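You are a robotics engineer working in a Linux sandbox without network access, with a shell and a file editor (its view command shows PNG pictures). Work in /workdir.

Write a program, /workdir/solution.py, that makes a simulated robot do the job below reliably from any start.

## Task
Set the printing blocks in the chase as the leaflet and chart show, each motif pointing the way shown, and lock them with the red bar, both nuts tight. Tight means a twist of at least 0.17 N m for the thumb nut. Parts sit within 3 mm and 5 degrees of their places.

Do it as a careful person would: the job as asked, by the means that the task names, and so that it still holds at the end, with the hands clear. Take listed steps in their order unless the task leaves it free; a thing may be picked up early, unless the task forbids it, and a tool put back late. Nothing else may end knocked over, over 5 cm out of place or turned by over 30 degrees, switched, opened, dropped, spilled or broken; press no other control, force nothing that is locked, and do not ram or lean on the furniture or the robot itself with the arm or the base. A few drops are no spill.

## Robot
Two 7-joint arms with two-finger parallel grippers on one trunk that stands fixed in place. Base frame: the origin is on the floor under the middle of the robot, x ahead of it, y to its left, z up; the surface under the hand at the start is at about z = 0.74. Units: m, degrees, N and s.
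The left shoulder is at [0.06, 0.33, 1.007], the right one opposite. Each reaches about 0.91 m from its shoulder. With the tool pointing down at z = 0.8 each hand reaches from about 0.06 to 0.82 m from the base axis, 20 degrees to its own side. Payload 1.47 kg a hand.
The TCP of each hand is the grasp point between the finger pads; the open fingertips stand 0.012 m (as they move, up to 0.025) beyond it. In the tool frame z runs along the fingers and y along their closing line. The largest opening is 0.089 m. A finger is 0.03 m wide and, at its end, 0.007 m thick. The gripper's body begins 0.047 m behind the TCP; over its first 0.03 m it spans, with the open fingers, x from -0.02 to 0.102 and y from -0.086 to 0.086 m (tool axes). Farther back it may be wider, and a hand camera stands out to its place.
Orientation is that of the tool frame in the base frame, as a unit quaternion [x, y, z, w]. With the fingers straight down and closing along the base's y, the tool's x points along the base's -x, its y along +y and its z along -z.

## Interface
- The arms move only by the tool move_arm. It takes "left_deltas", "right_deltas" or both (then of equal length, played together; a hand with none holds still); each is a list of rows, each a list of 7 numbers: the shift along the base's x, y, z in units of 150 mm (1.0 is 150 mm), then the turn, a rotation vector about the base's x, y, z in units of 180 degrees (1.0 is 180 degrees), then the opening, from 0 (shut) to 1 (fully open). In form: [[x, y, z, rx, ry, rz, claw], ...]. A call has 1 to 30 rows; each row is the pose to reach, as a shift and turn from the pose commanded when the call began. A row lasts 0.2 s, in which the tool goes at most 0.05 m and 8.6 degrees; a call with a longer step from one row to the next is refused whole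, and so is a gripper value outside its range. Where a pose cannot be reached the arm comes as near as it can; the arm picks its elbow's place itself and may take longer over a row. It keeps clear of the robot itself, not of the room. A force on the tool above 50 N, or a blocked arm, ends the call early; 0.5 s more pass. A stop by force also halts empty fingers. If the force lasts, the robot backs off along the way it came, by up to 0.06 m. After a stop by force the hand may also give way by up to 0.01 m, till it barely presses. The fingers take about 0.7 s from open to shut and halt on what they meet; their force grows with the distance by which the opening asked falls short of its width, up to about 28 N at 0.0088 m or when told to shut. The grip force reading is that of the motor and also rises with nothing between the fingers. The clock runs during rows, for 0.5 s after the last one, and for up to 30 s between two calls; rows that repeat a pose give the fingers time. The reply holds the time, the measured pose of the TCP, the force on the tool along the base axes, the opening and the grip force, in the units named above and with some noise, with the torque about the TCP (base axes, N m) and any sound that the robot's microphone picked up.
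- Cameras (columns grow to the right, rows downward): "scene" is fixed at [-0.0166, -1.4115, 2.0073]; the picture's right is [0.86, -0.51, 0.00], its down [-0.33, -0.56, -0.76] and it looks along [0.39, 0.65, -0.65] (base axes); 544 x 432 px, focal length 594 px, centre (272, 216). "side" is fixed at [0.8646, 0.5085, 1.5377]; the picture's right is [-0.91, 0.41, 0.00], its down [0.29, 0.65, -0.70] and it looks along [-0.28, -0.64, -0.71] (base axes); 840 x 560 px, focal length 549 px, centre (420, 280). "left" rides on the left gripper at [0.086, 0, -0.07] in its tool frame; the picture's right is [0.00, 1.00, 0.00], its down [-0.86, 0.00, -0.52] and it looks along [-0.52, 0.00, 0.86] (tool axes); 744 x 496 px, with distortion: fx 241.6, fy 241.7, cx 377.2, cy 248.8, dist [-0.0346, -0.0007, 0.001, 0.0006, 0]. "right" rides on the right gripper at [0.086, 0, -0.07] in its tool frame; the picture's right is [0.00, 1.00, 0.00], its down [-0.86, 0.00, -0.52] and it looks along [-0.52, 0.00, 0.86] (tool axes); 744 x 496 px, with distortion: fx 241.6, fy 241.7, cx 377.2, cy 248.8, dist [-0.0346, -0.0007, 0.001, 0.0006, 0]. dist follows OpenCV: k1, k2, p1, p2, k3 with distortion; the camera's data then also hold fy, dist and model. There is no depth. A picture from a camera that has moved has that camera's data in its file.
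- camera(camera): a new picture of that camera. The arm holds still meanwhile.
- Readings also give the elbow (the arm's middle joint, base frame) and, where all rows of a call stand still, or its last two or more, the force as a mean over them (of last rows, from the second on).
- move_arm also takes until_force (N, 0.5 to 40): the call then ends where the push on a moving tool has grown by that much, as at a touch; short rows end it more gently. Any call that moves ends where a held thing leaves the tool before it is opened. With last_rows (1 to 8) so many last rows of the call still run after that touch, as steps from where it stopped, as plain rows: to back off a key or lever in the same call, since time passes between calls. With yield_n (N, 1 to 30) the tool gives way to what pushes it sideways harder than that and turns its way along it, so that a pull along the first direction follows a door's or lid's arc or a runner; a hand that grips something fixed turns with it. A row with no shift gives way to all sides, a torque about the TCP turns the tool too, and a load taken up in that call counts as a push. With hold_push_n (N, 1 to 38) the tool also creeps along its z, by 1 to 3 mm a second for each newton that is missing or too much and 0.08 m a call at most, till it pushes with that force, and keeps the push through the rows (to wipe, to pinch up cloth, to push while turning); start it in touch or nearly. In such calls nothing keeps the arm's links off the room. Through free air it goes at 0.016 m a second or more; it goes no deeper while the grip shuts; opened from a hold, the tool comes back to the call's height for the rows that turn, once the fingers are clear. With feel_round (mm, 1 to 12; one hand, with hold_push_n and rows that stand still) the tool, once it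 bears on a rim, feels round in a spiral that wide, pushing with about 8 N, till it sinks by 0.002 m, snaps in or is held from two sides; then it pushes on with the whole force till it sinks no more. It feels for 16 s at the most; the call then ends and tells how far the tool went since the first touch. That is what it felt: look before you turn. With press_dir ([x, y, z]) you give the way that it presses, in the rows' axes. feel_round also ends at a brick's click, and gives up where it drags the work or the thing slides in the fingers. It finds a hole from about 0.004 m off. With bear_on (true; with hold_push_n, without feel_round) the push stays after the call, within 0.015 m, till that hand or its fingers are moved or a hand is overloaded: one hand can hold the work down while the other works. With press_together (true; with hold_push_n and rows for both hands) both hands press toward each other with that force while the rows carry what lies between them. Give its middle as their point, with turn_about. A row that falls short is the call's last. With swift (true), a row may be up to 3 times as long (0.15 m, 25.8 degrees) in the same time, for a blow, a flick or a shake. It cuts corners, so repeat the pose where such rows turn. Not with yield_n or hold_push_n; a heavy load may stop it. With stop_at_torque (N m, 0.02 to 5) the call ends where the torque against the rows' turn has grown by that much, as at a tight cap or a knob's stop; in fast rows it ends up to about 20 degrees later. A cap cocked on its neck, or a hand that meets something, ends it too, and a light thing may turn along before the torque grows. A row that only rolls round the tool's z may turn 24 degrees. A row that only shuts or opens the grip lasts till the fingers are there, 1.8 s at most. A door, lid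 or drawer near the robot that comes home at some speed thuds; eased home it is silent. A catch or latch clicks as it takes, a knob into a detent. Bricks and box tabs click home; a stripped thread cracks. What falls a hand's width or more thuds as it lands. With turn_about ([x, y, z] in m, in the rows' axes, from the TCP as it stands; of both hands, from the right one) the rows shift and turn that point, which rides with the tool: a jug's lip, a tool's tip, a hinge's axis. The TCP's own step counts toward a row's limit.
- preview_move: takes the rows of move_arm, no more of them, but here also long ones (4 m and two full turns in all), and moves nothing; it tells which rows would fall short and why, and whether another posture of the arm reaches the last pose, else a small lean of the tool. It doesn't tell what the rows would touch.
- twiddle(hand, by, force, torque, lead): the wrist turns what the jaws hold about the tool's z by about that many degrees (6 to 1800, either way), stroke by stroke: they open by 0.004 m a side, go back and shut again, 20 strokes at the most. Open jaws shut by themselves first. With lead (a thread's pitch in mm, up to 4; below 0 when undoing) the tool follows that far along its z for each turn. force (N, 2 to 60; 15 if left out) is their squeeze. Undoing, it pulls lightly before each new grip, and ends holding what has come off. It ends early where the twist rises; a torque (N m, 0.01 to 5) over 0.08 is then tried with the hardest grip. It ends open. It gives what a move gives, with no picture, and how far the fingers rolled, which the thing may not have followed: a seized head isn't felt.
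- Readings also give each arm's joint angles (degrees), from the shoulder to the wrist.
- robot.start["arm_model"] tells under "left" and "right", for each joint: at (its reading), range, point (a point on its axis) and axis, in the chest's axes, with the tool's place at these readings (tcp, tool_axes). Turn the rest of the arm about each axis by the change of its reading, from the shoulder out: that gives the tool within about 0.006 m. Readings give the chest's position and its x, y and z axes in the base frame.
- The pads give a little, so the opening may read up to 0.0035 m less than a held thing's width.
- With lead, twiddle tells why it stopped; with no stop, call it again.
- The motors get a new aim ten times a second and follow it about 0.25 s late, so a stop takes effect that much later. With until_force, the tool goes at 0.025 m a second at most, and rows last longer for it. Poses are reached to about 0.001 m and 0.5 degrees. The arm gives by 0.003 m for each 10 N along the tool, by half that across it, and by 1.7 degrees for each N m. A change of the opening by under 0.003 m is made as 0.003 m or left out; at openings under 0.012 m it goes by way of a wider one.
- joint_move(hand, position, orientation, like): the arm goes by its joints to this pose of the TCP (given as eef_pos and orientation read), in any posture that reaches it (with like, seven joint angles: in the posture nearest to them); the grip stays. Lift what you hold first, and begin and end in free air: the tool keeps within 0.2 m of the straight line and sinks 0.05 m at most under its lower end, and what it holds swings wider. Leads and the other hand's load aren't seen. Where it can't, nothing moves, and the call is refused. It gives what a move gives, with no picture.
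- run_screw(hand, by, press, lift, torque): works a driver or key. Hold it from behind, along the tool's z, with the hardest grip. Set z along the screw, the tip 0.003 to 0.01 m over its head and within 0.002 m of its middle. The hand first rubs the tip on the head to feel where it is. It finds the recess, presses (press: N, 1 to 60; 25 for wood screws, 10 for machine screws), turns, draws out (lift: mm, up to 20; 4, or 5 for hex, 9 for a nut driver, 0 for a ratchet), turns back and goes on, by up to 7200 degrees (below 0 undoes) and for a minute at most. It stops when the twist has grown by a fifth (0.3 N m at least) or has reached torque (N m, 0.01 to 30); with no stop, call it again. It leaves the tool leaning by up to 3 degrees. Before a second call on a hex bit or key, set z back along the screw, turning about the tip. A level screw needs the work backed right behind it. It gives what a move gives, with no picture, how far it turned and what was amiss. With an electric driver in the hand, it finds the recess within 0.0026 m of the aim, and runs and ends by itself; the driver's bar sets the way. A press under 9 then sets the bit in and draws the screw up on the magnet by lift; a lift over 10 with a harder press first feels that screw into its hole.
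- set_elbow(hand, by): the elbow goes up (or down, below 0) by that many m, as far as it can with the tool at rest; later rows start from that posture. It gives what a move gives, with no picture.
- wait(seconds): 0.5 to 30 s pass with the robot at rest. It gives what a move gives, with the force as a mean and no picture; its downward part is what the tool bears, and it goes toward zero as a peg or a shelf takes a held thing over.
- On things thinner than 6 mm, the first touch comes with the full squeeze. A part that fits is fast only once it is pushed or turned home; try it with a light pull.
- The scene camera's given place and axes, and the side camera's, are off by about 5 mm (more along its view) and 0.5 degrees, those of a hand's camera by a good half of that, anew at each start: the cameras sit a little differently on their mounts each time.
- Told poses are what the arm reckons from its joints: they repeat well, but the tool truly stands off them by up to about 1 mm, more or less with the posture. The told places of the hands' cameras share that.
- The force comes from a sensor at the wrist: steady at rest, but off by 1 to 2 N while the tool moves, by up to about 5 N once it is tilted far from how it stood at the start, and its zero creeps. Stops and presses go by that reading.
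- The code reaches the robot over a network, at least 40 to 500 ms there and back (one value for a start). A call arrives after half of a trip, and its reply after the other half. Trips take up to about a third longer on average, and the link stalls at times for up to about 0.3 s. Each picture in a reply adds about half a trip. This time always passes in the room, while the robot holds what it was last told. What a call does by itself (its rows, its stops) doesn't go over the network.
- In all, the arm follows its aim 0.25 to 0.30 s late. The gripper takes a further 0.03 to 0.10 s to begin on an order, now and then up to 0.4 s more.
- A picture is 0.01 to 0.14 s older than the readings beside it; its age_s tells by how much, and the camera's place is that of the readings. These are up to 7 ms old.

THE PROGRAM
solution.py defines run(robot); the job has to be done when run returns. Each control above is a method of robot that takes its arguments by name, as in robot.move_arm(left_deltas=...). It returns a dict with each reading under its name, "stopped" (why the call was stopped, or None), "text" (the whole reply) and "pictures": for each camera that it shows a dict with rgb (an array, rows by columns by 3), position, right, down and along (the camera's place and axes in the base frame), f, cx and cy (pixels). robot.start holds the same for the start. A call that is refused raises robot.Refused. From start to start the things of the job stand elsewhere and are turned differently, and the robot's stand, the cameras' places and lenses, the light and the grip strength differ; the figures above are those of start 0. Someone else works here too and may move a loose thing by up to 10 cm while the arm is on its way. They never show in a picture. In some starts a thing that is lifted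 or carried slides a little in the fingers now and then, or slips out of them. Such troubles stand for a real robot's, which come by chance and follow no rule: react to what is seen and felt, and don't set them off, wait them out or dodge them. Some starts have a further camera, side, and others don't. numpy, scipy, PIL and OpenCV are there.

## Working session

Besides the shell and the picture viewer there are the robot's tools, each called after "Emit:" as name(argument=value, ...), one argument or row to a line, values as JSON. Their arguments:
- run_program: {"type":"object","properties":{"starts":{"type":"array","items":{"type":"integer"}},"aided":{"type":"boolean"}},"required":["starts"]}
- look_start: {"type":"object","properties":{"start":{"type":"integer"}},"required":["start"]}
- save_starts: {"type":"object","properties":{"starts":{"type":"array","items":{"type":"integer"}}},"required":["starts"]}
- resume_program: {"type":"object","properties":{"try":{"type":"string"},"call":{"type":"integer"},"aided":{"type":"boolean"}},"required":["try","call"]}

Start 0 reads:
clock: 0.0
left_eef_pos: [0.3783, 0.1004, 1.0793]
left_orientation: [0.0, 1.0, 0.0, 0.0]
left_ft_force: [0.0, 0.0, 0.0]
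left_ft_torque: [0.0, 0.0, 0.0]
left_opening: 0.0888
left_grip_force: 0.0
left_joint angles: [50.8, -17.2, -12.6, 115.6, -3.7, 81.2, -140.7]
left_elbow: [0.0449, 0.3661, 1.3019]
right_eef_pos: [0.4295, -0.1713, 1.0266]
right_orientation: [0.0, 1.0, 0.002, 0.0]
right_ft_force: [0.0, 0.0, 0.0]
right_ft_torque: [0.0, 0.0, 0.0]
right_opening: 0.0888
right_grip_force: 0.1
right_joint angles: [82.4, -25.0, -49.9, 121.9, -19.4, 75.6, -139.8]
right_elbow: [0.088, -0.4282, 1.2871]
chest position: [-0.0001, 0.0001, 1.007]
chest axes: [[1.0, 0.0004, 0.0], [-0.0004, 1.0, 0.0], [0.0, 0.0, 1.0]]
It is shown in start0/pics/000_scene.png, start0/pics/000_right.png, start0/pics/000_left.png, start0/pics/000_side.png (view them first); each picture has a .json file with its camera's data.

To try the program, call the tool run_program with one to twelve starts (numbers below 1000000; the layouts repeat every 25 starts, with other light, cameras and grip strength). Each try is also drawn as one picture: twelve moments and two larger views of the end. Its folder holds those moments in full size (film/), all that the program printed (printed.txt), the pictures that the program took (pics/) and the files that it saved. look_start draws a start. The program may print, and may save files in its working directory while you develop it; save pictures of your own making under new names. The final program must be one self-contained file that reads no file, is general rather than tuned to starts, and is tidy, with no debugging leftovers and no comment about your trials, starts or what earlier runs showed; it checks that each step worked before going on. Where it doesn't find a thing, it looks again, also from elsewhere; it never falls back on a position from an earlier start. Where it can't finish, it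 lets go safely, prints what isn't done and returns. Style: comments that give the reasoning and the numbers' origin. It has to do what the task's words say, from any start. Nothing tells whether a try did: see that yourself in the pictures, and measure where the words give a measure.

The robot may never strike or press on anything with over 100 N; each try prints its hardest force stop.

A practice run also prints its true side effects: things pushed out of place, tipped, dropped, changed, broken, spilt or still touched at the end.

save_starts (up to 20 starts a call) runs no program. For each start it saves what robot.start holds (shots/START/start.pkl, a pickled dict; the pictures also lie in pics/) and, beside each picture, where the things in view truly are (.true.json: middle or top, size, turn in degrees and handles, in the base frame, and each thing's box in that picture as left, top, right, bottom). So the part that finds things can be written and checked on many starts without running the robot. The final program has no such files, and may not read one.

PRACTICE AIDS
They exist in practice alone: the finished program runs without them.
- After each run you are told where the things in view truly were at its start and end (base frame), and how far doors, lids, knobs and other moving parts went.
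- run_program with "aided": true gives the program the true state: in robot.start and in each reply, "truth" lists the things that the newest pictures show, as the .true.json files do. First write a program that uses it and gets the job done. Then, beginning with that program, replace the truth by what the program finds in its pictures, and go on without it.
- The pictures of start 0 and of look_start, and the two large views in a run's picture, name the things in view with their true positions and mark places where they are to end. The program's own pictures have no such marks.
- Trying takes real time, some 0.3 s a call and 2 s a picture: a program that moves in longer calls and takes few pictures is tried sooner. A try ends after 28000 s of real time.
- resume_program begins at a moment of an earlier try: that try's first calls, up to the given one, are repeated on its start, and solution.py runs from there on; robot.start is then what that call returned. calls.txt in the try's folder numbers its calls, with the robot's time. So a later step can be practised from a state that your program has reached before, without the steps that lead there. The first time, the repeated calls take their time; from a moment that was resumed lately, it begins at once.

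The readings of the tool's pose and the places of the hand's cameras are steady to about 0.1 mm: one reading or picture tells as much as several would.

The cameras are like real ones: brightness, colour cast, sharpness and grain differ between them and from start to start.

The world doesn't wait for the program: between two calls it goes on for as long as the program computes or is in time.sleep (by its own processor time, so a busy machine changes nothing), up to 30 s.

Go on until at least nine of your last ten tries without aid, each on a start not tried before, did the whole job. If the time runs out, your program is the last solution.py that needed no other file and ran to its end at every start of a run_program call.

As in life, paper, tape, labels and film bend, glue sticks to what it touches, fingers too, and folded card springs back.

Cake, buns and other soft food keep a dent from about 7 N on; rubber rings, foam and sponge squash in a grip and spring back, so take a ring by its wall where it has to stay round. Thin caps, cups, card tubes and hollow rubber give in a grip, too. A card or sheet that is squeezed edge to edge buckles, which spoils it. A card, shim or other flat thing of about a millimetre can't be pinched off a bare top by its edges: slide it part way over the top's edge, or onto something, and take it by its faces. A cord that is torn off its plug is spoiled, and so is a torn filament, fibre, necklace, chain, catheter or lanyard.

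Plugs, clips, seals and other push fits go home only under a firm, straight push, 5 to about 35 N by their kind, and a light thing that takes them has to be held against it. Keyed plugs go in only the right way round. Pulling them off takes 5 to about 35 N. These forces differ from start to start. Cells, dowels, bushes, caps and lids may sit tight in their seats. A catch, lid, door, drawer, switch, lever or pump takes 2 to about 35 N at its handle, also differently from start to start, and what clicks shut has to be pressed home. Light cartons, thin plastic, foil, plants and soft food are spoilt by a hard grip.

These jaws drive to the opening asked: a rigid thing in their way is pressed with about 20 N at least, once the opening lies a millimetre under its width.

```bash
cd /workdir; ls -laR . | head -50; cat start0/pics/*.json | head -150; nproc; free -g; python3 -V
```

```text
.:
total 16
drwxr-xr-x  4 agent agent 4096 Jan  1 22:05 .
drwxr-xr-x 22 root  root  4096 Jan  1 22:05 ..
drwxr-xr-x  2 agent agent 4096 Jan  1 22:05 pics
drwxr-xr-x  3 agent agent 4096 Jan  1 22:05 start0

./pics:
total 8
drwxr-xr-x 2 agent agent 4096 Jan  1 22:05 .
drwxr-xr-x 4 agent agent 4096 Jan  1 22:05 ..

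./start0:
total 12
drwxr-xr-x 3 agent agent 4096 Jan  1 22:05 .
drwxr-xr-x 4 agent agent 4096 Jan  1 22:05 ..
drwxr-xr-x 2 agent agent 4096 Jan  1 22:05 pics

./start0/pics:
total 1992
drwxr-xr-x 2 agent agent   4096 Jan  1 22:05 .
drwxr-xr-x 3 agent agent   4096 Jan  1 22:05 ..
-rw-r--r-- 1 agent agent    269 Jan  1  1970 000_left.json
-rw-r--r-- 1 agent agent 428152 Jan  1  1970 000_left.png
-rw-r--r-- 1 agent agent    271 Jan  1  1970 000_right.json
-rw-r--r-- 1 agent agent 542229 Jan  1  1970 000_right.png
-rw-r--r-- 1 agent agent    197 Jan  1  1970 000_scene.json
-rw-r--r-- 1 agent agent 366445 Jan  1  1970 000_scene.png
-rw-r--r-- 1 agent agent    198 Jan  1  1970 000_side.json
-rw-r--r-- 1 agent agent 670541 Jan  1  1970 000_side.png
{"position": [0.292, 0.0998, 1.1486], "right": [-0.0009, 1.0, -0.0006], "down": [0.8553, 0.001, 0.5182], "along": [0.5182, 0.0, -0.8553], "f": 241.6, "cx": 377.2, "cy": 248.8, "fy": 241.7, "dist": [-0.0346, -0.0007, 0.001, 0.0006, 0], "model": "radial", "age_s": 0.112}{"position": [0.342, -0.1718, 1.097], "right": [-0.0007, 1.0, 0.0025], "down": [0.855, -0.0006, 0.5186], "along": [0.5186, 0.0025, -0.855], "f": 241.6, "cx": 377.2, "cy": 248.8, "fy": 241.7, "dist": [-0.0346, -0.0007, 0.001, 0.0006, 0], "model": "radial", "age_s": 0.106}{"position": [-0.0166, -1.4115, 2.0073], "right": [0.86, -0.5104, 0.0], "down": [-0.333, -0.5611, -0.7578], "along": [0.3868, 0.6517, -0.6525], "f": 593.5, "cx": 272.0, "cy": 216.0, "age_s": 0.081}{"position": [0.8646, 0.5085, 1.5377], "right": [-0.9136, 0.4067, 0.0], "down": [0.2905, 0.6525, -0.6999], "along": [-0.2847, -0.6394, -0.7142], "f": 548.9, "cx": 420.0, "cy": 280.0, "age_s": 0.085}2
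               total        used        free      shared  buff/cache   available
Mem:               3           0           3           0           0           3
Swap:              0           0           0
Python 3.13.15
```

View /workdir/start0/pics/000_scene.png

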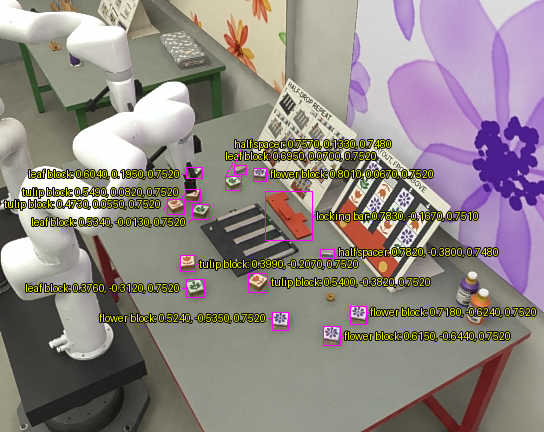

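View /workdir/start0/pics/000_right.png

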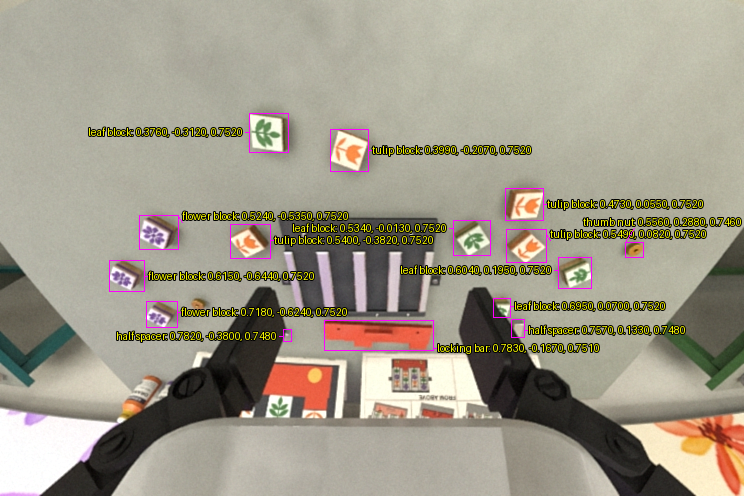

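View /workdir/start0/pics/000_left.png

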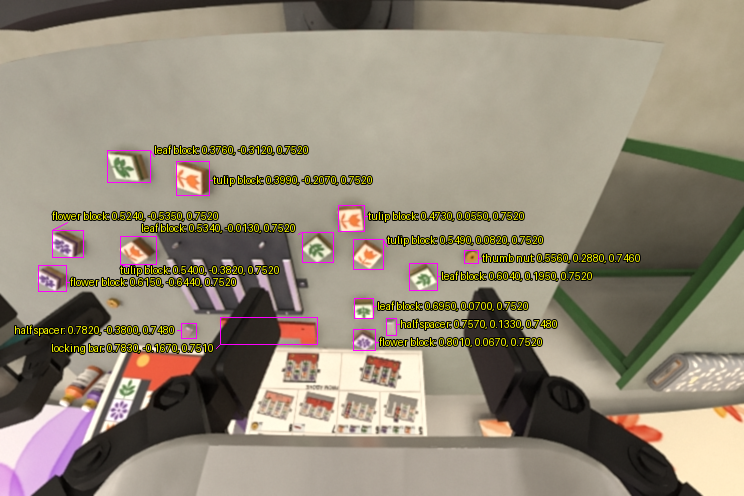

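View /workdir/start0/pics/000_side.png

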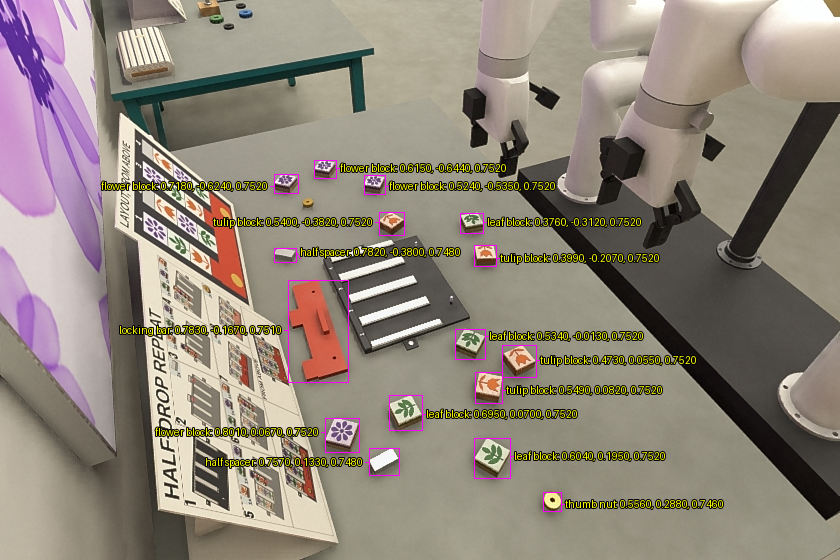

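Emit:
save_starts(
  starts=[0,1,2,3,4,5,6,7,8,9,10,11,12,13,14,15,16,17,18,19],
)

```text
shots/0: start.pkl, pics/000_scene.true.json, pics/000_right.true.json, pics/000_left.true.json, pics/000_side.true.json
shots/1: start.pkl, pics/000_scene.true.json, pics/000_right.true.json, pics/000_left.true.json, pics/000_side.true.json
shots/2: start.pkl, pics/000_scene.true.json, pics/000_right.true.json, pics/000_left.true.json, pics/000_side.true.json
shots/3: start.pkl, pics/000_scene.true.json, pics/000_right.true.json, pics/000_left.true.json, pics/000_side.true.json
shots/4: start.pkl, pics/000_scene.true.json, pics/000_right.true.json, pics/000_left.true.json, pics/000_side.true.json
shots/5: start.pkl, pics/000_scene.true.json, pics/000_right.true.json, pics/000_left.true.json, pics/000_side.true.json
shots/6: start.pkl, pics/000_scene.true.json, pics/000_right.true.json, pics/000_left.true.json, pics/000_side.true.json
shots/7: start.pkl, pics/000_scene.true.json, pics/000_right.true.json, pics/000_left.true.json, pics/000_side.true.json
shots/8: start.pkl, pics/000_scene.true.json, pics/000_right.true.json, pics/000_left.true.json, pics/000_side.true.json
shots/9: start.pkl, pics/000_scene.true.json, pics/000_right.true.json, pics/000_left.true.json, pics/000_side.true.json
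shots/10: start.pkl, pics/000_scene.true.json, pics/000_right.true.json, pics/000_left.true.json, pics/000_side.true.json
shots/11: start.pkl, pics/000_scene.true.json, pics/000_right.true.json, pics/000_left.true.json, pics/000_side.true.json
shots/12: start.pkl, pics/000_scene.true.json, pics/000_right.true.json, pics/000_left.true.json, pics/000_side.true.json
shots/13: start.pkl, pics/000_scene.true.json, pics/000_right.true.json, pics/000_left.true.json, pics/000_side.true.json
shots/14: start.pkl, pics/000_scene.true.json, pics/000_right.true.json, pics/000_left.true.json, pics/000_side.true.json
shots/15: start.pkl, pics/000_scene.true.json, pics/000_right.true.json, pics/000_left.true.json, pics/000_side.true.json
shots/16: start.pkl, pics/000_scene.true.json, pics/000_right.true.json, pics/000_left.true.json, pics/000_side.true.json
shots/17: start.pkl, pics/000_scene.true.json, pics/000_right.true.json, pics/000_left.true.json, pics/000_side.true.json
shots/18: start.pkl, pics/000_scene.true.json, pics/000_right.true.json, pics/000_left.true.json, pics/000_side.true.json
shots/19: start.pkl, pics/000_scene.true.json, pics/000_right.true.json, pics/000_left.true.json, pics/000_side.true.json
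```

Emit:
save_starts(
  starts=[20,21,22,23,24],
)

```text
shots/20: start.pkl, pics/000_scene.true.json, pics/000_right.true.json, pics/000_left.true.json, pics/000_side.true.json
shots/21: start.pkl, pics/000_scene.true.json, pics/000_right.true.json, pics/000_left.true.json, pics/000_side.true.json
shots/22: start.pkl, pics/000_scene.true.json, pics/000_right.true.json, pics/000_left.true.json, pics/000_side.true.json
shots/23: start.pkl, pics/000_scene.true.json, pics/000_right.true.json, pics/000_left.true.json, pics/000_side.true.json
shots/24: start.pkl, pics/000_scene.true.json, pics/000_right.true.json, pics/000_left.true.json, pics/000_side.true.json
```

```bash
cd /workdir; ls shots/0 shots/0/pics; cat shots/0/pics/000_side.true.json; python3 -c "
import pickle
d=pickle.load(open('shots/0/start.pkl','rb'))
for k,v in d.items():
    if k!='pictures': print(k, v)
    else:
        for c,p in v.items(): print(c,{a:(b if a!='rgb' else b.shape) for a,b in p.items()})
"
```

```text
shots/0:
pics
start.pkl

shots/0/pics:
000_left.json
000_left.png
000_left.true.json
000_right.json
000_right.png
000_right.true.json
000_scene.json
000_scene.png
000_scene.true.json
000_side.json
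000_side.png
000_side.true.json
{"time_s": 0.0, "things": [{"name": "flower block", "centre": [0.801, 0.067, 0.752], "size": [0.04, 0.04, 0.023], "yaw": 141.0, "tilt": 0, "foot_top_z": [0.74, 0.763], "box": [325, 418, 359, 452]}, {"name": "leaf block", "centre": [0.695, 0.07, 0.752], "size": [0.04, 0.04, 0.023], "yaw": -88.0, "tilt": 0, "foot_top_z": [0.74, 0.763], "box": [389, 395, 422, 430]}, {"name": "tulip block", "centre": [0.54, -0.382, 0.752], "size": [0.04, 0.04, 0.023], "yaw": 26.0, "tilt": 0, "foot_top_z": [0.74, 0.763], "box": [379, 212, 404, 235]}, {"name": "half spacer", "centre": [0.757, 0.133, 0.748], "size": [0.04, 0.02, 0.015], "yaw": -173.0, "tilt": 0, "foot_top_z": [0.74, 0.755], "box": [369, 448, 399, 475]}, {"name": "tulip block", "centre": [0.549, 0.082, 0.752], "size": [0.04, 0.04, 0.023], "yaw": 53.0, "tilt": 0, "foot_top_z": [0.74, 0.763], "box": [475, 372, 502, 403]}, {"name": "flower block", "centre": [0.718, -0.624, 0.752], "size": [0.04, 0.04, 0.023], "yaw": 138.0, "tilt": 0, "foot_top_z": [0.74, 0.763], "box": [274, 174, 298, 193]}, {"name": "leaf block", "centre": [0.534, -0.013, 0.752], "size": [0.04, 0.04, 0.023], "yaw": -51.0, "tilt": 0, "foot_top_z": [0.74, 0.763], "box": [455, 329, 485, 359]}, {"name": "flower block", "centre": [0.524, -0.535, 0.752], "size": [0.04, 0.04, 0.023], "yaw": 142.0, "tilt": 0, "foot_top_z": [0.74, 0.763], "box": [364, 175, 385, 194]}, {"name": "leaf block", "centre": [0.376, -0.312, 0.752], "size": [0.04, 0.04, 0.023], "yaw": -8.0, "tilt": 0, "foot_top_z": [0.74, 0.763], "box": [460, 213, 483, 233]}, {"name": "tulip block", "centre": [0.473, 0.055, 0.752], "size": [0.04, 0.04, 0.023], "yaw": 4.0, "tilt": 0, "foot_top_z": [0.74, 0.763], "box": [502, 345, 536, 377]}, {"name": "half spacer", "centre": [0.782, -0.38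, 0.748], "size": [0.04, 0.02, 0.015], "yaw": 142.0, "tilt": 0, "foot_top_z": [0.74, 0.755], "box": [274, 248, 296, 262]}, {"name": "tulip block", "centre": [0.399, -0.207, 0.752], "size": [0.04, 0.04, 0.023], "yaw": -20.0, "tilt": 0, "foot_top_z": [0.74, 0.763], "box": [474, 245, 496, 266]}, {"name": "flower block", "centre": [0.615, -0.644, 0.752], "size": [0.04, 0.04, 0.023], "yaw": 139.0, "tilt": 0, "foot_top_z": [0.74, 0.763], "box": [314, 160, 336, 178]}, {"name": "leaf block", "centre": [0.604, 0.195, 0.752], "size": [0.04, 0.04, 0.023], "yaw": -147.0, "tilt": 0, "foot_top_z": [0.74, 0.763], "box": [474, 438, 510, 478]}, {"name": "locking bar", "centre": [0.783, -0.167, 0.751], "size": [0.23, 0.072, 0.022], "yaw": -93.0, "tilt": 0, "foot_top_z": [0.74, 0.762], "box": [288, 280, 348, 382]}, {"name": "thumb nut", "centre": [0.556, 0.288, 0.746], "size": [0.025, 0.025, 0.012], "yaw": -93.0, "tilt": 0, "foot_top_z": [0.74, 0.752], "box": [543, 492, 561, 511]}]}stopped None
text clock: 0.0
left_eef_pos: [0.3783, 0.1004, 1.0793]
left_orientation: [0.0, 1.0, 0.0, 0.0]
left_ft_force: [0.0, 0.0, 0.0]
left_ft_torque: [0.0, 0.0, 0.0]
left_opening: 0.0888
left_grip_force: 0.0
left_joint angles: [50.8, -17.2, -12.6, 115.6, -3.7, 81.2, -140.7]
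left_elbow: [0.0449, 0.3661, 1.3019]
right_eef_pos: [0.4295, -0.1713, 1.0266]
right_orientation: [0.0, 1.0, 0.002, 0.0]
right_ft_force: [0.0, 0.0, 0.0]
right_ft_torque: [0.0, 0.0, 0.0]
right_opening: 0.0888
right_grip_force: 0.1
right_joint angles: [82.4, -25.0, -49.9, 121.9, -19.4, 75.6, -139.8]
right_elbow: [0.088, -0.4282, 1.2871]
chest position: [-0.0001, 0.0001, 1.007]
chest axes: [[1.0, 0.0004, 0.0], [-0.0004, 1.0, 0.0], [0.0, 0.0, 1.0]]
clock 0.0
left_eef_pos [0.3783, 0.1004, 1.0793]
left_orientation [0.0, 1.0, 0.0, 0.0]
left_ft_force [0.0, 0.0, 0.0]
left_ft_torque [0.0, 0.0, 0.0]
left_opening 0.0888
left_grip_force 0.0
left_joint angles [50.8, -17.2, -12.6, 115.6, -3.7, 81.2, -140.7]
left_elbow [0.0449, 0.3661, 1.3019]
right_eef_pos [0.4295, -0.1713, 1.0266]
right_orientation [0.0, 1.0, 0.002, 0.0]
right_ft_force [0.0, 0.0, 0.0]
right_ft_torque [0.0, 0.0, 0.0]
right_opening 0.0888
right_grip_force 0.1
right_joint angles [82.4, -25.0, -49.9, 121.9, -19.4, 75.6, -139.8]
right_elbow [0.088, -0.4282, 1.2871]
chest position [-0.0001, 0.0001, 1.007]
chest axes [[1.0, 0.0004, 0.0], [-0.0004, 1.0, 0.0], [0.0, 0.0, 1.0]]
scene {'position': array([-0.0166, -1.4115,  2.0073]), 'right': array([ 0.86  , -0.5104,  0.    ]), 'down': array([-0.333 , -0.5611, -0.7578]), 'along': array([ 0.3868,  0.6517, -0.6525]), 'f': 593.5, 'cx': 272.0, 'cy': 216.0, 'age_s': 0.081, 'rgb': (432, 544, 3)}
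right {'position': array([ 0.342 , -0.1718,  1.097 ]), 'right': array([-7.0e-04,  1.0e+00,  2.5e-03]), 'down': array([ 8.550e-01, -6.000e-04,  5.186e-01]), 'along': array([ 0.5186,  0.0025, -0.855 ]), 'f': 241.6, 'cx': 377.2, 'cy': 248.8, 'fy': 241.7, 'dist': array([-0.0346, -0.0007,  0.001 ,  0.0006,  0.    ]), 'model': 'radial', 'age_s': 0.106, 'rgb': (496, 744, 3)}
left {'position': array([0.292 , 0.0998, 1.1486]), 'right': array([-9.e-04,  1.e+00, -6.e-04]), 'down': array([0.8553, 0.001 , 0.5182]), 'along': array([ 0.5182,  0.    , -0.8553]), 'f': 241.6, 'cx': 377.2, 'cy': 248.8, 'fy': 241.7, 'dist': array([-0.0346, -0.0007,  0.001 ,  0.0006,  0.    ]), 'model': 'radial', 'age_s': 0.112, 'rgb': (496, 744, 3)}
side {'position': array([0.8646, 0.5085, 1.5377]), 'right': array([-0.9136,  0.4067,  0.    ]), 'down': array([ 0.2905,  0.6525, -0.6999]), 'along': array([-0.2847, -0.6394, -0.7142]), 'f': 548.9, 'cx': 420.0, 'cy': 280.0, 'age_s': 0.085, 'rgb': (560, 840, 3)}
arm_model {'left': {'at': [50.76, -17.15, -12.59, 115.59, -3.74, 81.2, -140.7], 'range': [[-175.0, 175.0], [-116.0, 118.0], [-175.0, 175.0], [-3.0, 181.0], [-175.0, 175.0], [-95.0, 178.0], [-175.0, 175.0]], 'point': [[0.06, 0.33, 0.0], [0.06, 0.33, 0.0], [0.0053, 0.3969, 0.28], [0.0452, 0.3662, 0.2951], [0.3195, 0.1484, 0.3191], [0.3195, 0.1484, 0.3191], [0.3784, 0.1003, 0.2221]], 'axis': [[0.0, 0.0, -1.0], [0.7745, 0.6326, 0.0], [0.1865, -0.2284, -0.9555], [0.624, 0.7788, -0.0643], [-0.765, 0.6256, 0.1531], [0.6331, 0.7741, 0.0002], [-0.0001, -0.0002, 1.0]], 'slides': [False, False, False, False, False, False, False], 'tcp': [0.3784, 0.1003, 0.0723], 'tool_axes': [[-1.0, -0.0004, -0.0001], [-0.0004, 1.0, 0.0002], [0.0001, 0.0002, -1.0]]}, 'right': {'at': [82.35, -25.0, -49.88, 121.87, -19.39, 75.56, -139.77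], 'range': [[-175.0, 175.0], [-116.0, 118.0], [-175.0, 175.0], [-3.0, 181.0], [-175.0, 175.0], [-95.0, 178.0], [-175.0, 175.0]], 'point': [[0.06, -0.33, 0.0], [0.06, -0.33, 0.0], [0.0435, -0.4527, 0.2655], [0.0874, -0.4277, 0.2798], [0.3711, -0.2212, 0.266], [0.3711, -0.2212, 0.266], [0.4292, -0.1719, 0.1692]], 'axis': [[0.0, 0.0, 1.0], [-0.9911, 0.1331, 0.0], [-0.0563, -0.4189, 0.9063], [-0.5464, 0.7726, 0.3232], [0.7394, 0.6263, -0.2471], [-0.646, 0.7633, 0.0016], [0.0008, 0.0028, -1.0]], 'slides': [False, False, False, False, False, False, False], 'tcp': [0.4293, -0.1715, 0.0194], 'tool_axes': [[-1.0, -0.0002, -0.0008], [-0.0002, 1.0, 0.0028], [0.0008, 0.0028, -1.0]]}}
```

```bash
cd /workdir; cat > survey.py <<'E'
import pickle, json, glob, numpy as np
for s in range(25):
    d=pickle.load(open(f'shots/{s}/start.pkl','rb'))
    th={}
    for f in glob.glob(f'shots/{s}/pics/*.true.json'):
        j=json.load(open(f))
        for t in j['things']:
            th[(t['name'],tuple(t['centre']))]=t
        ks=[k for k in j if k not in('things','time_s')]
        if ks: print(ks)
    from collections import Counter
    c=Counter(k[0] for k in th)
    P=np.array([k[1] for k in th])
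    bar=[t for t in th.values() if t['name']=='locking bar']
    print(s, list(d['pictures']), dict(c), P.min(0),P.max(0), [(b['centre'],b['yaw'],b['size']) for b in bar], d['left_eef_pos'], d['right_eef_pos'], d['chest position'])
E
python3 survey.py
```

```text
0 ['scene', 'right', 'left', 'side'] {'flower block': 4, 'leaf block': 4, 'tulip block': 4, 'half spacer': 2, 'locking bar': 1, 'thumb nut': 1} [ 0.376 -0.644  0.746] [0.801 0.288 0.752] [([0.783, -0.167, 0.751], -93.0, [0.23, 0.072, 0.022])] [0.3783, 0.1004, 1.0793] [0.4295, -0.1713, 1.0266] [-0.0001, 0.0001, 1.007]
1 ['scene', 'right', 'left', 'side'] {'flower block': 4, 'leaf block': 4, 'tulip block': 4, 'half spacer': 2, 'locking bar': 1, 'thumb nut': 1} [ 0.425 -0.478  0.746] [0.772 0.341 0.752] [([0.762, -0.124, 0.751], 91.0, [0.23, 0.072, 0.022])] [0.4148, 0.2059, 1.039] [0.367, -0.1374, 1.0767] [-0.0001, -0.0002, 1.007]
2 ['scene', 'right', 'left', 'side'] {'flower block': 4, 'leaf block': 4, 'tulip block': 4, 'half spacer': 2, 'locking bar': 1, 'thumb nut': 1} [ 0.351 -0.302  0.746] [0.794 0.478 0.752] [([0.794, 0.1, 0.751], -90.0, [0.23, 0.072, 0.022])] [0.3955, 0.3562, 1.0938] [0.4599, -0.0495, 1.0049] [-0.0001, -0.0002, 1.007]
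3 ['scene', 'right', 'left', 'side'] {'flower block': 4, 'leaf block': 4, 'tulip block': 4, 'half spacer': 2, 'locking bar': 1, 'thumb nut': 1} [ 0.372 -0.448  0.746] [0.79  0.436 0.752] [([0.765, -0.006, 0.751], -86.0, [0.23, 0.072, 0.022])] [0.45, 0.3819, 1.0684] [0.4558, -0.0824, 1.0124] [-0.0, 0.0001, 1.0069]
4 ['scene', 'right', 'left', 'side'] {'flower block': 4, 'leaf block': 4, 'tulip block': 4, 'half spacer': 2, 'locking bar': 1, 'thumb nut': 1} [ 0.359 -0.654  0.746] [0.786 0.28  0.752] [([0.778, -0.143, 0.751], 105.0, [0.23, 0.072, 0.022])] [0.3864, 0.0626, 1.0795] [0.3792, -0.2652, 1.0941] [0.0001, 0.0, 1.007]
5 ['scene', 'right', 'left', 'side'] {'flower block': 4, 'leaf block': 4, 'tulip block': 4, 'half spacer': 2, 'locking bar': 1, 'thumb nut': 1} [ 0.33  -0.487  0.746] [0.81  0.433 0.752] [([0.781, 0.016, 0.751], -80.0, [0.23, 0.072, 0.022])] [0.3917, 0.2463, 1.0577] [0.456, -0.0797, 1.0051] [-0.0001, -0.0, 1.007]
6 ['scene', 'right', 'left', 'side'] {'flower block': 4, 'leaf block': 4, 'tulip block': 4, 'half spacer': 2, 'locking bar': 1, 'thumb nut': 1} [ 0.415 -0.506  0.746] [0.854 0.407 0.752] [([0.854, -0.01, 0.751], -90.0, [0.23, 0.072, 0.022])] [0.5855, 0.2327, 0.9841] [0.4378, -0.1494, 0.9994] [-0.0, 0.0002, 1.0069]
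7 ['scene', 'right', 'left', 'side'] {'flower block': 4, 'leaf block': 4, 'tulip block': 4, 'half spacer': 2, 'locking bar': 1, 'thumb nut': 1} [ 0.353 -0.633  0.746] [0.798 0.214 0.752] [([0.798, -0.168, 0.751], -84.0, [0.23, 0.072, 0.022])] [0.4339, 0.1611, 1.0258] [0.4094, -0.2155, 1.0941] [-0.0, 0.0001, 1.0069]
8 ['scene', 'right', 'left', 'side'] {'flower block': 4, 'leaf block': 4, 'tulip block': 4, 'half spacer': 2, 'locking bar': 1, 'thumb nut': 1} [ 0.37  -0.406  0.746] [0.819 0.441 0.752] [([0.771, -0.003, 0.751], -93.0, [0.23, 0.072, 0.022])] [0.3542, 0.2971, 1.0934] [0.46, -0.0516, 1.0299] [-0.0001, -0.0001, 1.007]
9 ['scene', 'right', 'left', 'side'] {'flower block': 4, 'leaf block': 4, 'tulip block': 4, 'half spacer': 2, 'locking bar': 1, 'thumb nut': 1} [ 0.369 -0.561  0.746] [0.813 0.265 0.752] [([0.801, -0.092, 0.751], -95.0, [0.23, 0.072, 0.022])] [0.4096, 0.2162, 1.0737] [0.3777, -0.1031, 1.0865] [0.0001, -0.0001, 1.0069]
10 ['scene', 'right', 'left', 'side'] {'flower block': 4, 'leaf block': 4, 'tulip block': 4, 'half spacer': 2, 'locking bar': 1, 'thumb nut': 1} [ 0.343 -0.407  0.746] [0.811 0.466 0.752] [([0.78, -0.095, 0.751], -78.0, [0.23, 0.072, 0.022])] [0.4739, 0.4235, 1.0615] [0.3874, -0.057, 1.0823] [0.0, -0.0001, 1.0071]
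11 ['scene', 'right', 'left', 'side'] {'flower block': 4, 'leaf block': 4, 'tulip block': 4, 'half spacer': 2, 'locking bar': 1, 'thumb nut': 1} [ 0.333 -0.487  0.746] [0.798 0.277 0.752] [([0.778, -0.078, 0.751], -87.0, [0.23, 0.072, 0.022])] [0.4543, 0.2703, 1.0889] [0.4222, -0.189, 1.0386] [-0.0, 0.0001, 1.007]
12 ['scene', 'right', 'left', 'side'] {'flower block': 4, 'leaf block': 4, 'tulip block': 4, 'half spacer': 2, 'locking bar': 1, 'thumb nut': 1} [ 0.341 -0.488  0.746] [0.781 0.329 0.752] [([0.781, -0.144, 0.751], -91.0, [0.23, 0.072, 0.022])] [0.3866, 0.2548, 1.0893] [0.4359, -0.1553, 1.0677] [-0.0001, 0.0001, 1.0071]
13 ['scene', 'right', 'left', 'side'] {'flower block': 4, 'leaf block': 4, 'tulip block': 4, 'half spacer': 2, 'locking bar': 1, 'thumb nut': 1} [ 0.351 -0.496  0.746] [0.818 0.394 0.752] [([0.804, -0.027, 0.751], -88.0, [0.23, 0.072, 0.022])] [0.3921, 0.2444, 1.0942] [0.4606, -0.0455, 1.0256] [-0.0, -0.0, 1.0071]
14 ['scene', 'right', 'left', 'side'] {'flower block': 4, 'leaf block': 4, 'tulip block': 4, 'half spacer': 2, 'locking bar': 1, 'thumb nut': 1} [ 0.39  -0.471  0.746] [0.803 0.392 0.752] [([0.792, 0.012, 0.751], -86.0, [0.23, 0.072, 0.022])] [0.5643, 0.3319, 1.019] [0.4576, -0.0693, 0.9909] [-0.0002, 0.0001, 1.0072]
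15 ['scene', 'right', 'left', 'side'] {'flower block': 4, 'leaf block': 4, 'tulip block': 4, 'half spacer': 2, 'locking bar': 1, 'thumb nut': 1} [ 0.402 -0.636  0.746] [0.824 0.343 0.752] [([0.758, -0.197, 0.751], -90.0, [0.23, 0.072, 0.022])] [0.3641, 0.144, 1.0907] [0.4215, -0.1912, 1.0263] [-0.0001, 0.0001, 1.0069]
16 ['scene', 'right', 'left', 'side'] {'flower block': 4, 'leaf block': 4, 'tulip block': 4, 'half spacer': 2, 'locking bar': 1, 'thumb nut': 1} [ 0.353 -0.579  0.746] [0.81  0.252 0.752] [([0.786, -0.181, 0.751], -83.0, [0.23, 0.072, 0.022])] [0.4446, 0.1288, 1.002] [0.5519, -0.2856, 0.9898] [-0.0, 0.0001, 1.0071]
17 ['scene', 'right', 'left', 'side'] {'flower block': 4, 'leaf block': 4, 'tulip block': 4, 'half spacer': 2, 'locking bar': 1, 'thumb nut': 1} [ 0.424 -0.476  0.746] [0.793 0.445 0.752] [([0.768, -0.01, 0.751], -82.0, [0.23, 0.072, 0.022])] [0.396, 0.2387, 1.0895] [0.4451, -0.1253, 0.9854] [-0.0001, -0.0001, 1.007]
18 ['scene', 'right', 'left', 'side'] {'flower block': 4, 'leaf block': 4, 'tulip block': 4, 'half spacer': 2, 'locking bar': 1, 'thumb nut': 1} [ 0.418 -0.495  0.746] [0.814 0.358 0.752] [([0.788, -0.252, 0.751], 95.0, [0.23, 0.072, 0.022])] [0.477, 0.2407, 1.0127] [0.4408, -0.1412, 1.0626] [0.0, -0.0002, 1.007]
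19 ['scene', 'right', 'left', 'side'] {'flower block': 4, 'leaf block': 4, 'tulip block': 4, 'half spacer': 2, 'locking bar': 1, 'thumb nut': 1} [ 0.337 -0.671  0.746] [0.8   0.202 0.752] [([0.787, -0.034, 0.751], -78.0, [0.23, 0.072, 0.022])] [0.4363, 0.1549, 1.0241] [0.3928, -0.2443, 1.065] [0.0001, 0.0, 1.0071]
20 ['scene', 'right', 'left', 'side'] {'flower block': 4, 'leaf block': 4, 'tulip block': 4, 'half spacer': 2, 'locking bar': 1, 'thumb nut': 1} [ 0.363 -0.505  0.746] [0.805 0.367 0.752] [([0.788, -0.148, 0.751], -93.0, [0.23, 0.072, 0.022])] [0.4346, 0.1592, 1.0371] [0.4215, -0.1904, 1.0868] [-0.0, -0.0002, 1.0071]
21 ['scene', 'right', 'left', 'side'] {'flower block': 4, 'leaf block': 4, 'tulip block': 4, 'half spacer': 2, 'locking bar': 1, 'thumb nut': 1} [ 0.411 -0.514  0.746] [0.779 0.323 0.752] [([0.779, -0.132, 0.751], -80.0, [0.23, 0.072, 0.022])] [0.4745, 0.2461, 0.9904] [0.5957, -0.2969, 0.9846] [0.0, 0.0, 1.0069]
22 ['scene', 'right', 'left', 'side'] {'flower block': 4, 'leaf block': 4, 'tulip block': 4, 'half spacer': 2, 'locking bar': 1, 'thumb nut': 1} [ 0.392 -0.484  0.746] [0.799 0.254 0.752] [([0.781, -0.025, 0.751], -86.0, [0.23, 0.072, 0.022])] [0.422, 0.1896, 1.0736] [0.4544, -0.0872, 1.0167] [-0.0, 0.0003, 1.007]
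23 ['scene', 'right', 'left', 'side'] {'flower block': 4, 'leaf block': 4, 'tulip block': 4, 'half spacer': 2, 'locking bar': 1, 'thumb nut': 1} [ 0.392 -0.516  0.746] [0.738 0.38  0.752] [([0.738, 0.033, 0.751], 109.0, [0.23, 0.072, 0.022])] [0.4062, 0.2221, 1.0845] [0.438, -0.1489, 0.9964] [0.0, -0.0001, 1.007]
24 ['scene', 'right', 'left', 'side'] {'flower block': 4, 'leaf block': 4, 'tulip block': 4, 'half spacer': 2, 'locking bar': 1, 'thumb nut': 1} [ 0.336 -0.59   0.746] [0.757 0.31  0.752] [([0.757, -0.132, 0.751], -90.0, [0.23, 0.072, 0.022])] [0.4373, 0.1521, 1.0189] [0.4477, -0.2276, 1.0872] [-0.0002, -0.0001, 1.0072]
```

```bash
cd /workdir; python3 -c "
from PIL import Image
im=Image.open('shots/0/pics/000_side.png').crop((90,90,520,560)); im=im.resize((im.width*3,im.height*3),Image.LANCZOS); im.save('/tmp/a.png')
im=Image.open('shots/0/pics/000_scene.png').crop((180,60,480,310)); im=im.resize((im.width*4,im.height*4),Image.LANCZOS); im.save('/tmp/b.png')
"
```

```text
(no output)
```

View /tmp/a.png

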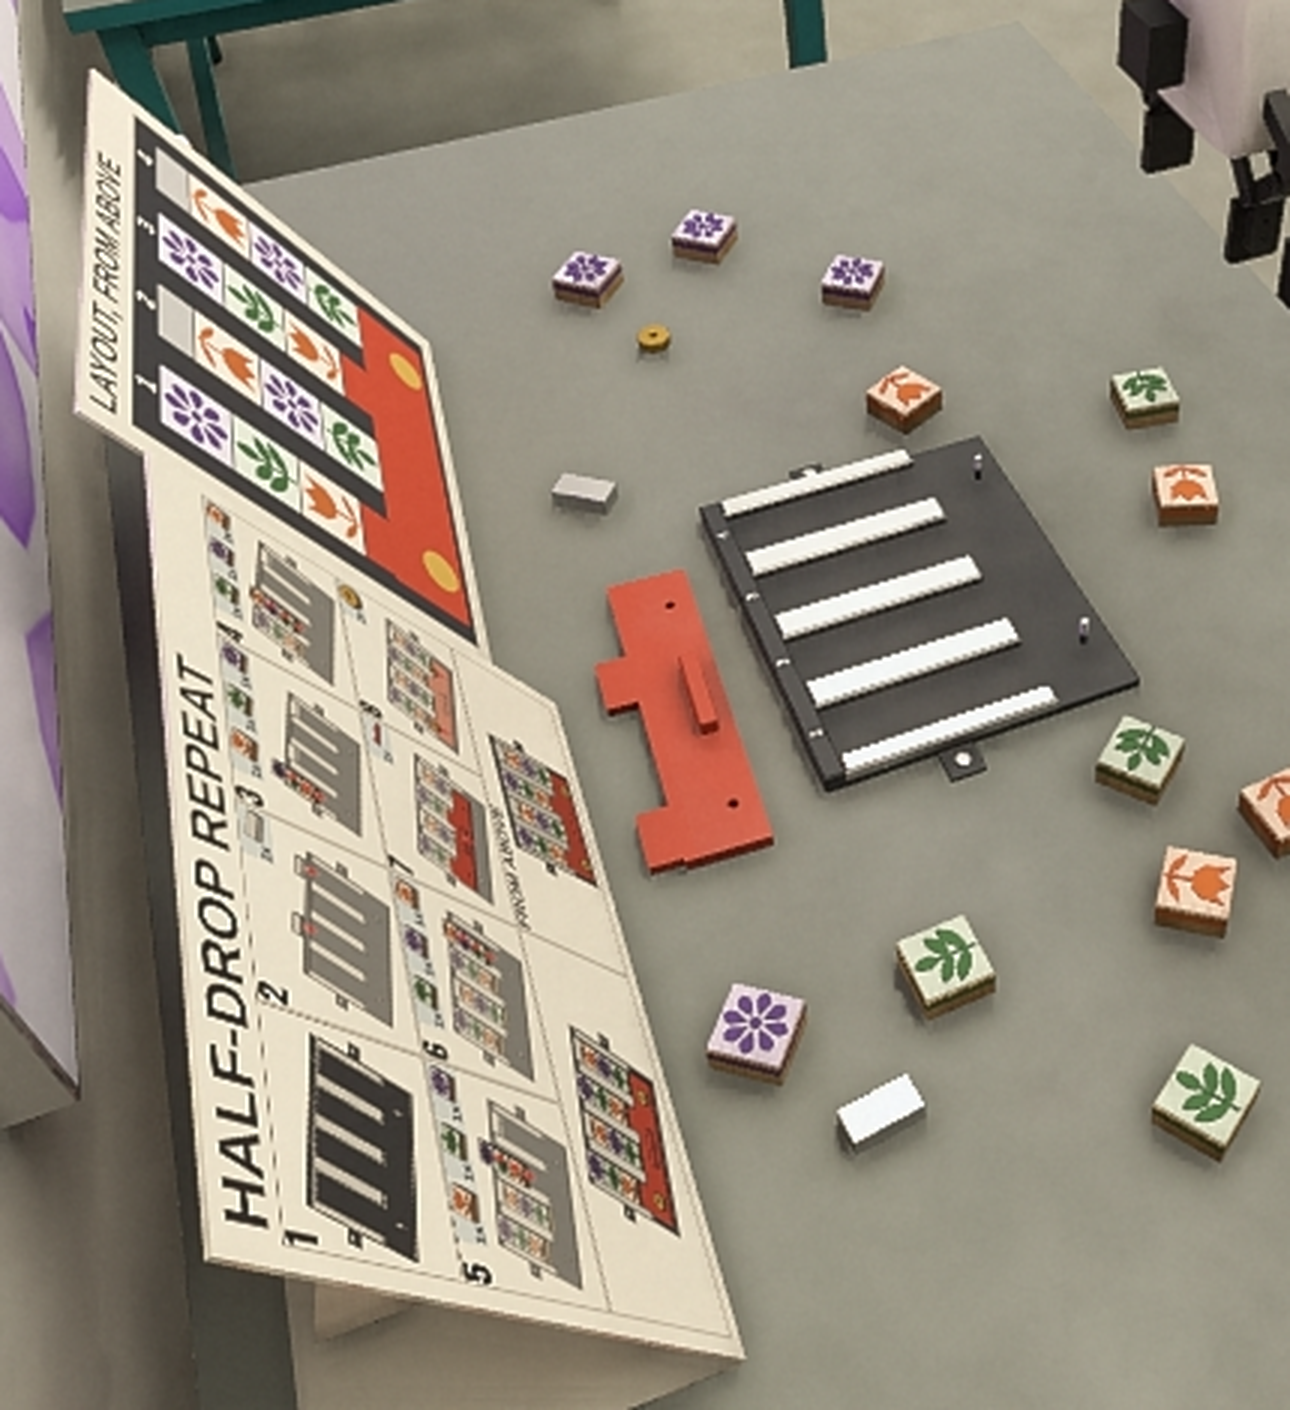

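View /tmp/b.png

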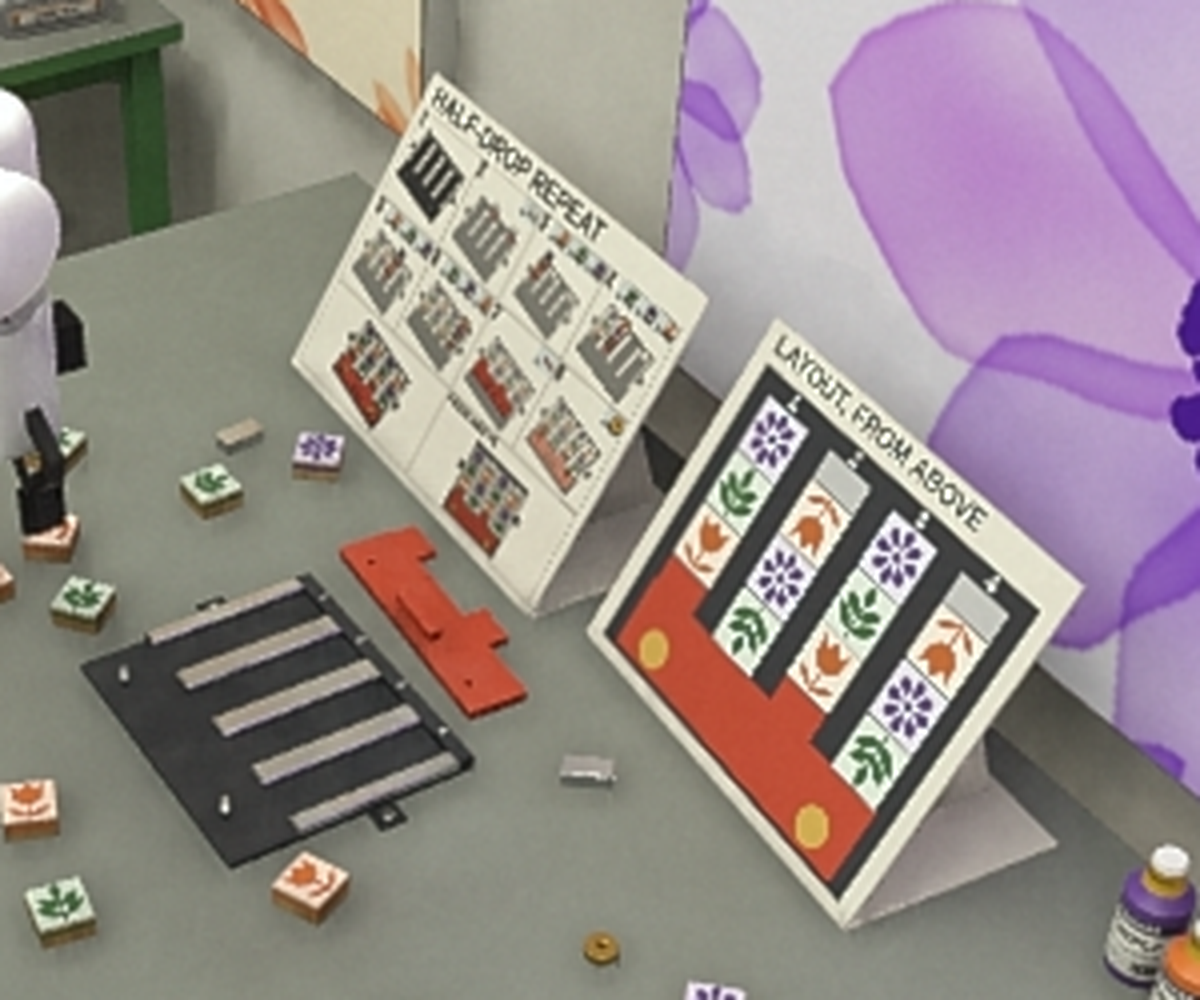

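```bash
cd /workdir; python3 -c "
from PIL import Image
for k,rng in enumerate([range(1,7),range(7,13)]):
    ims=[Image.open(f'shots/{s}/pics/000_scene.png') for s in rng]
    W=Image.new('RGB',(544*3,432*2))
    for i,im in enumerate(ims): W.paste(im,(544*(i%3),432*(i//3)))
    W.save(f'/tmp/m{k}.png')
"
```

```text
(no output)
```

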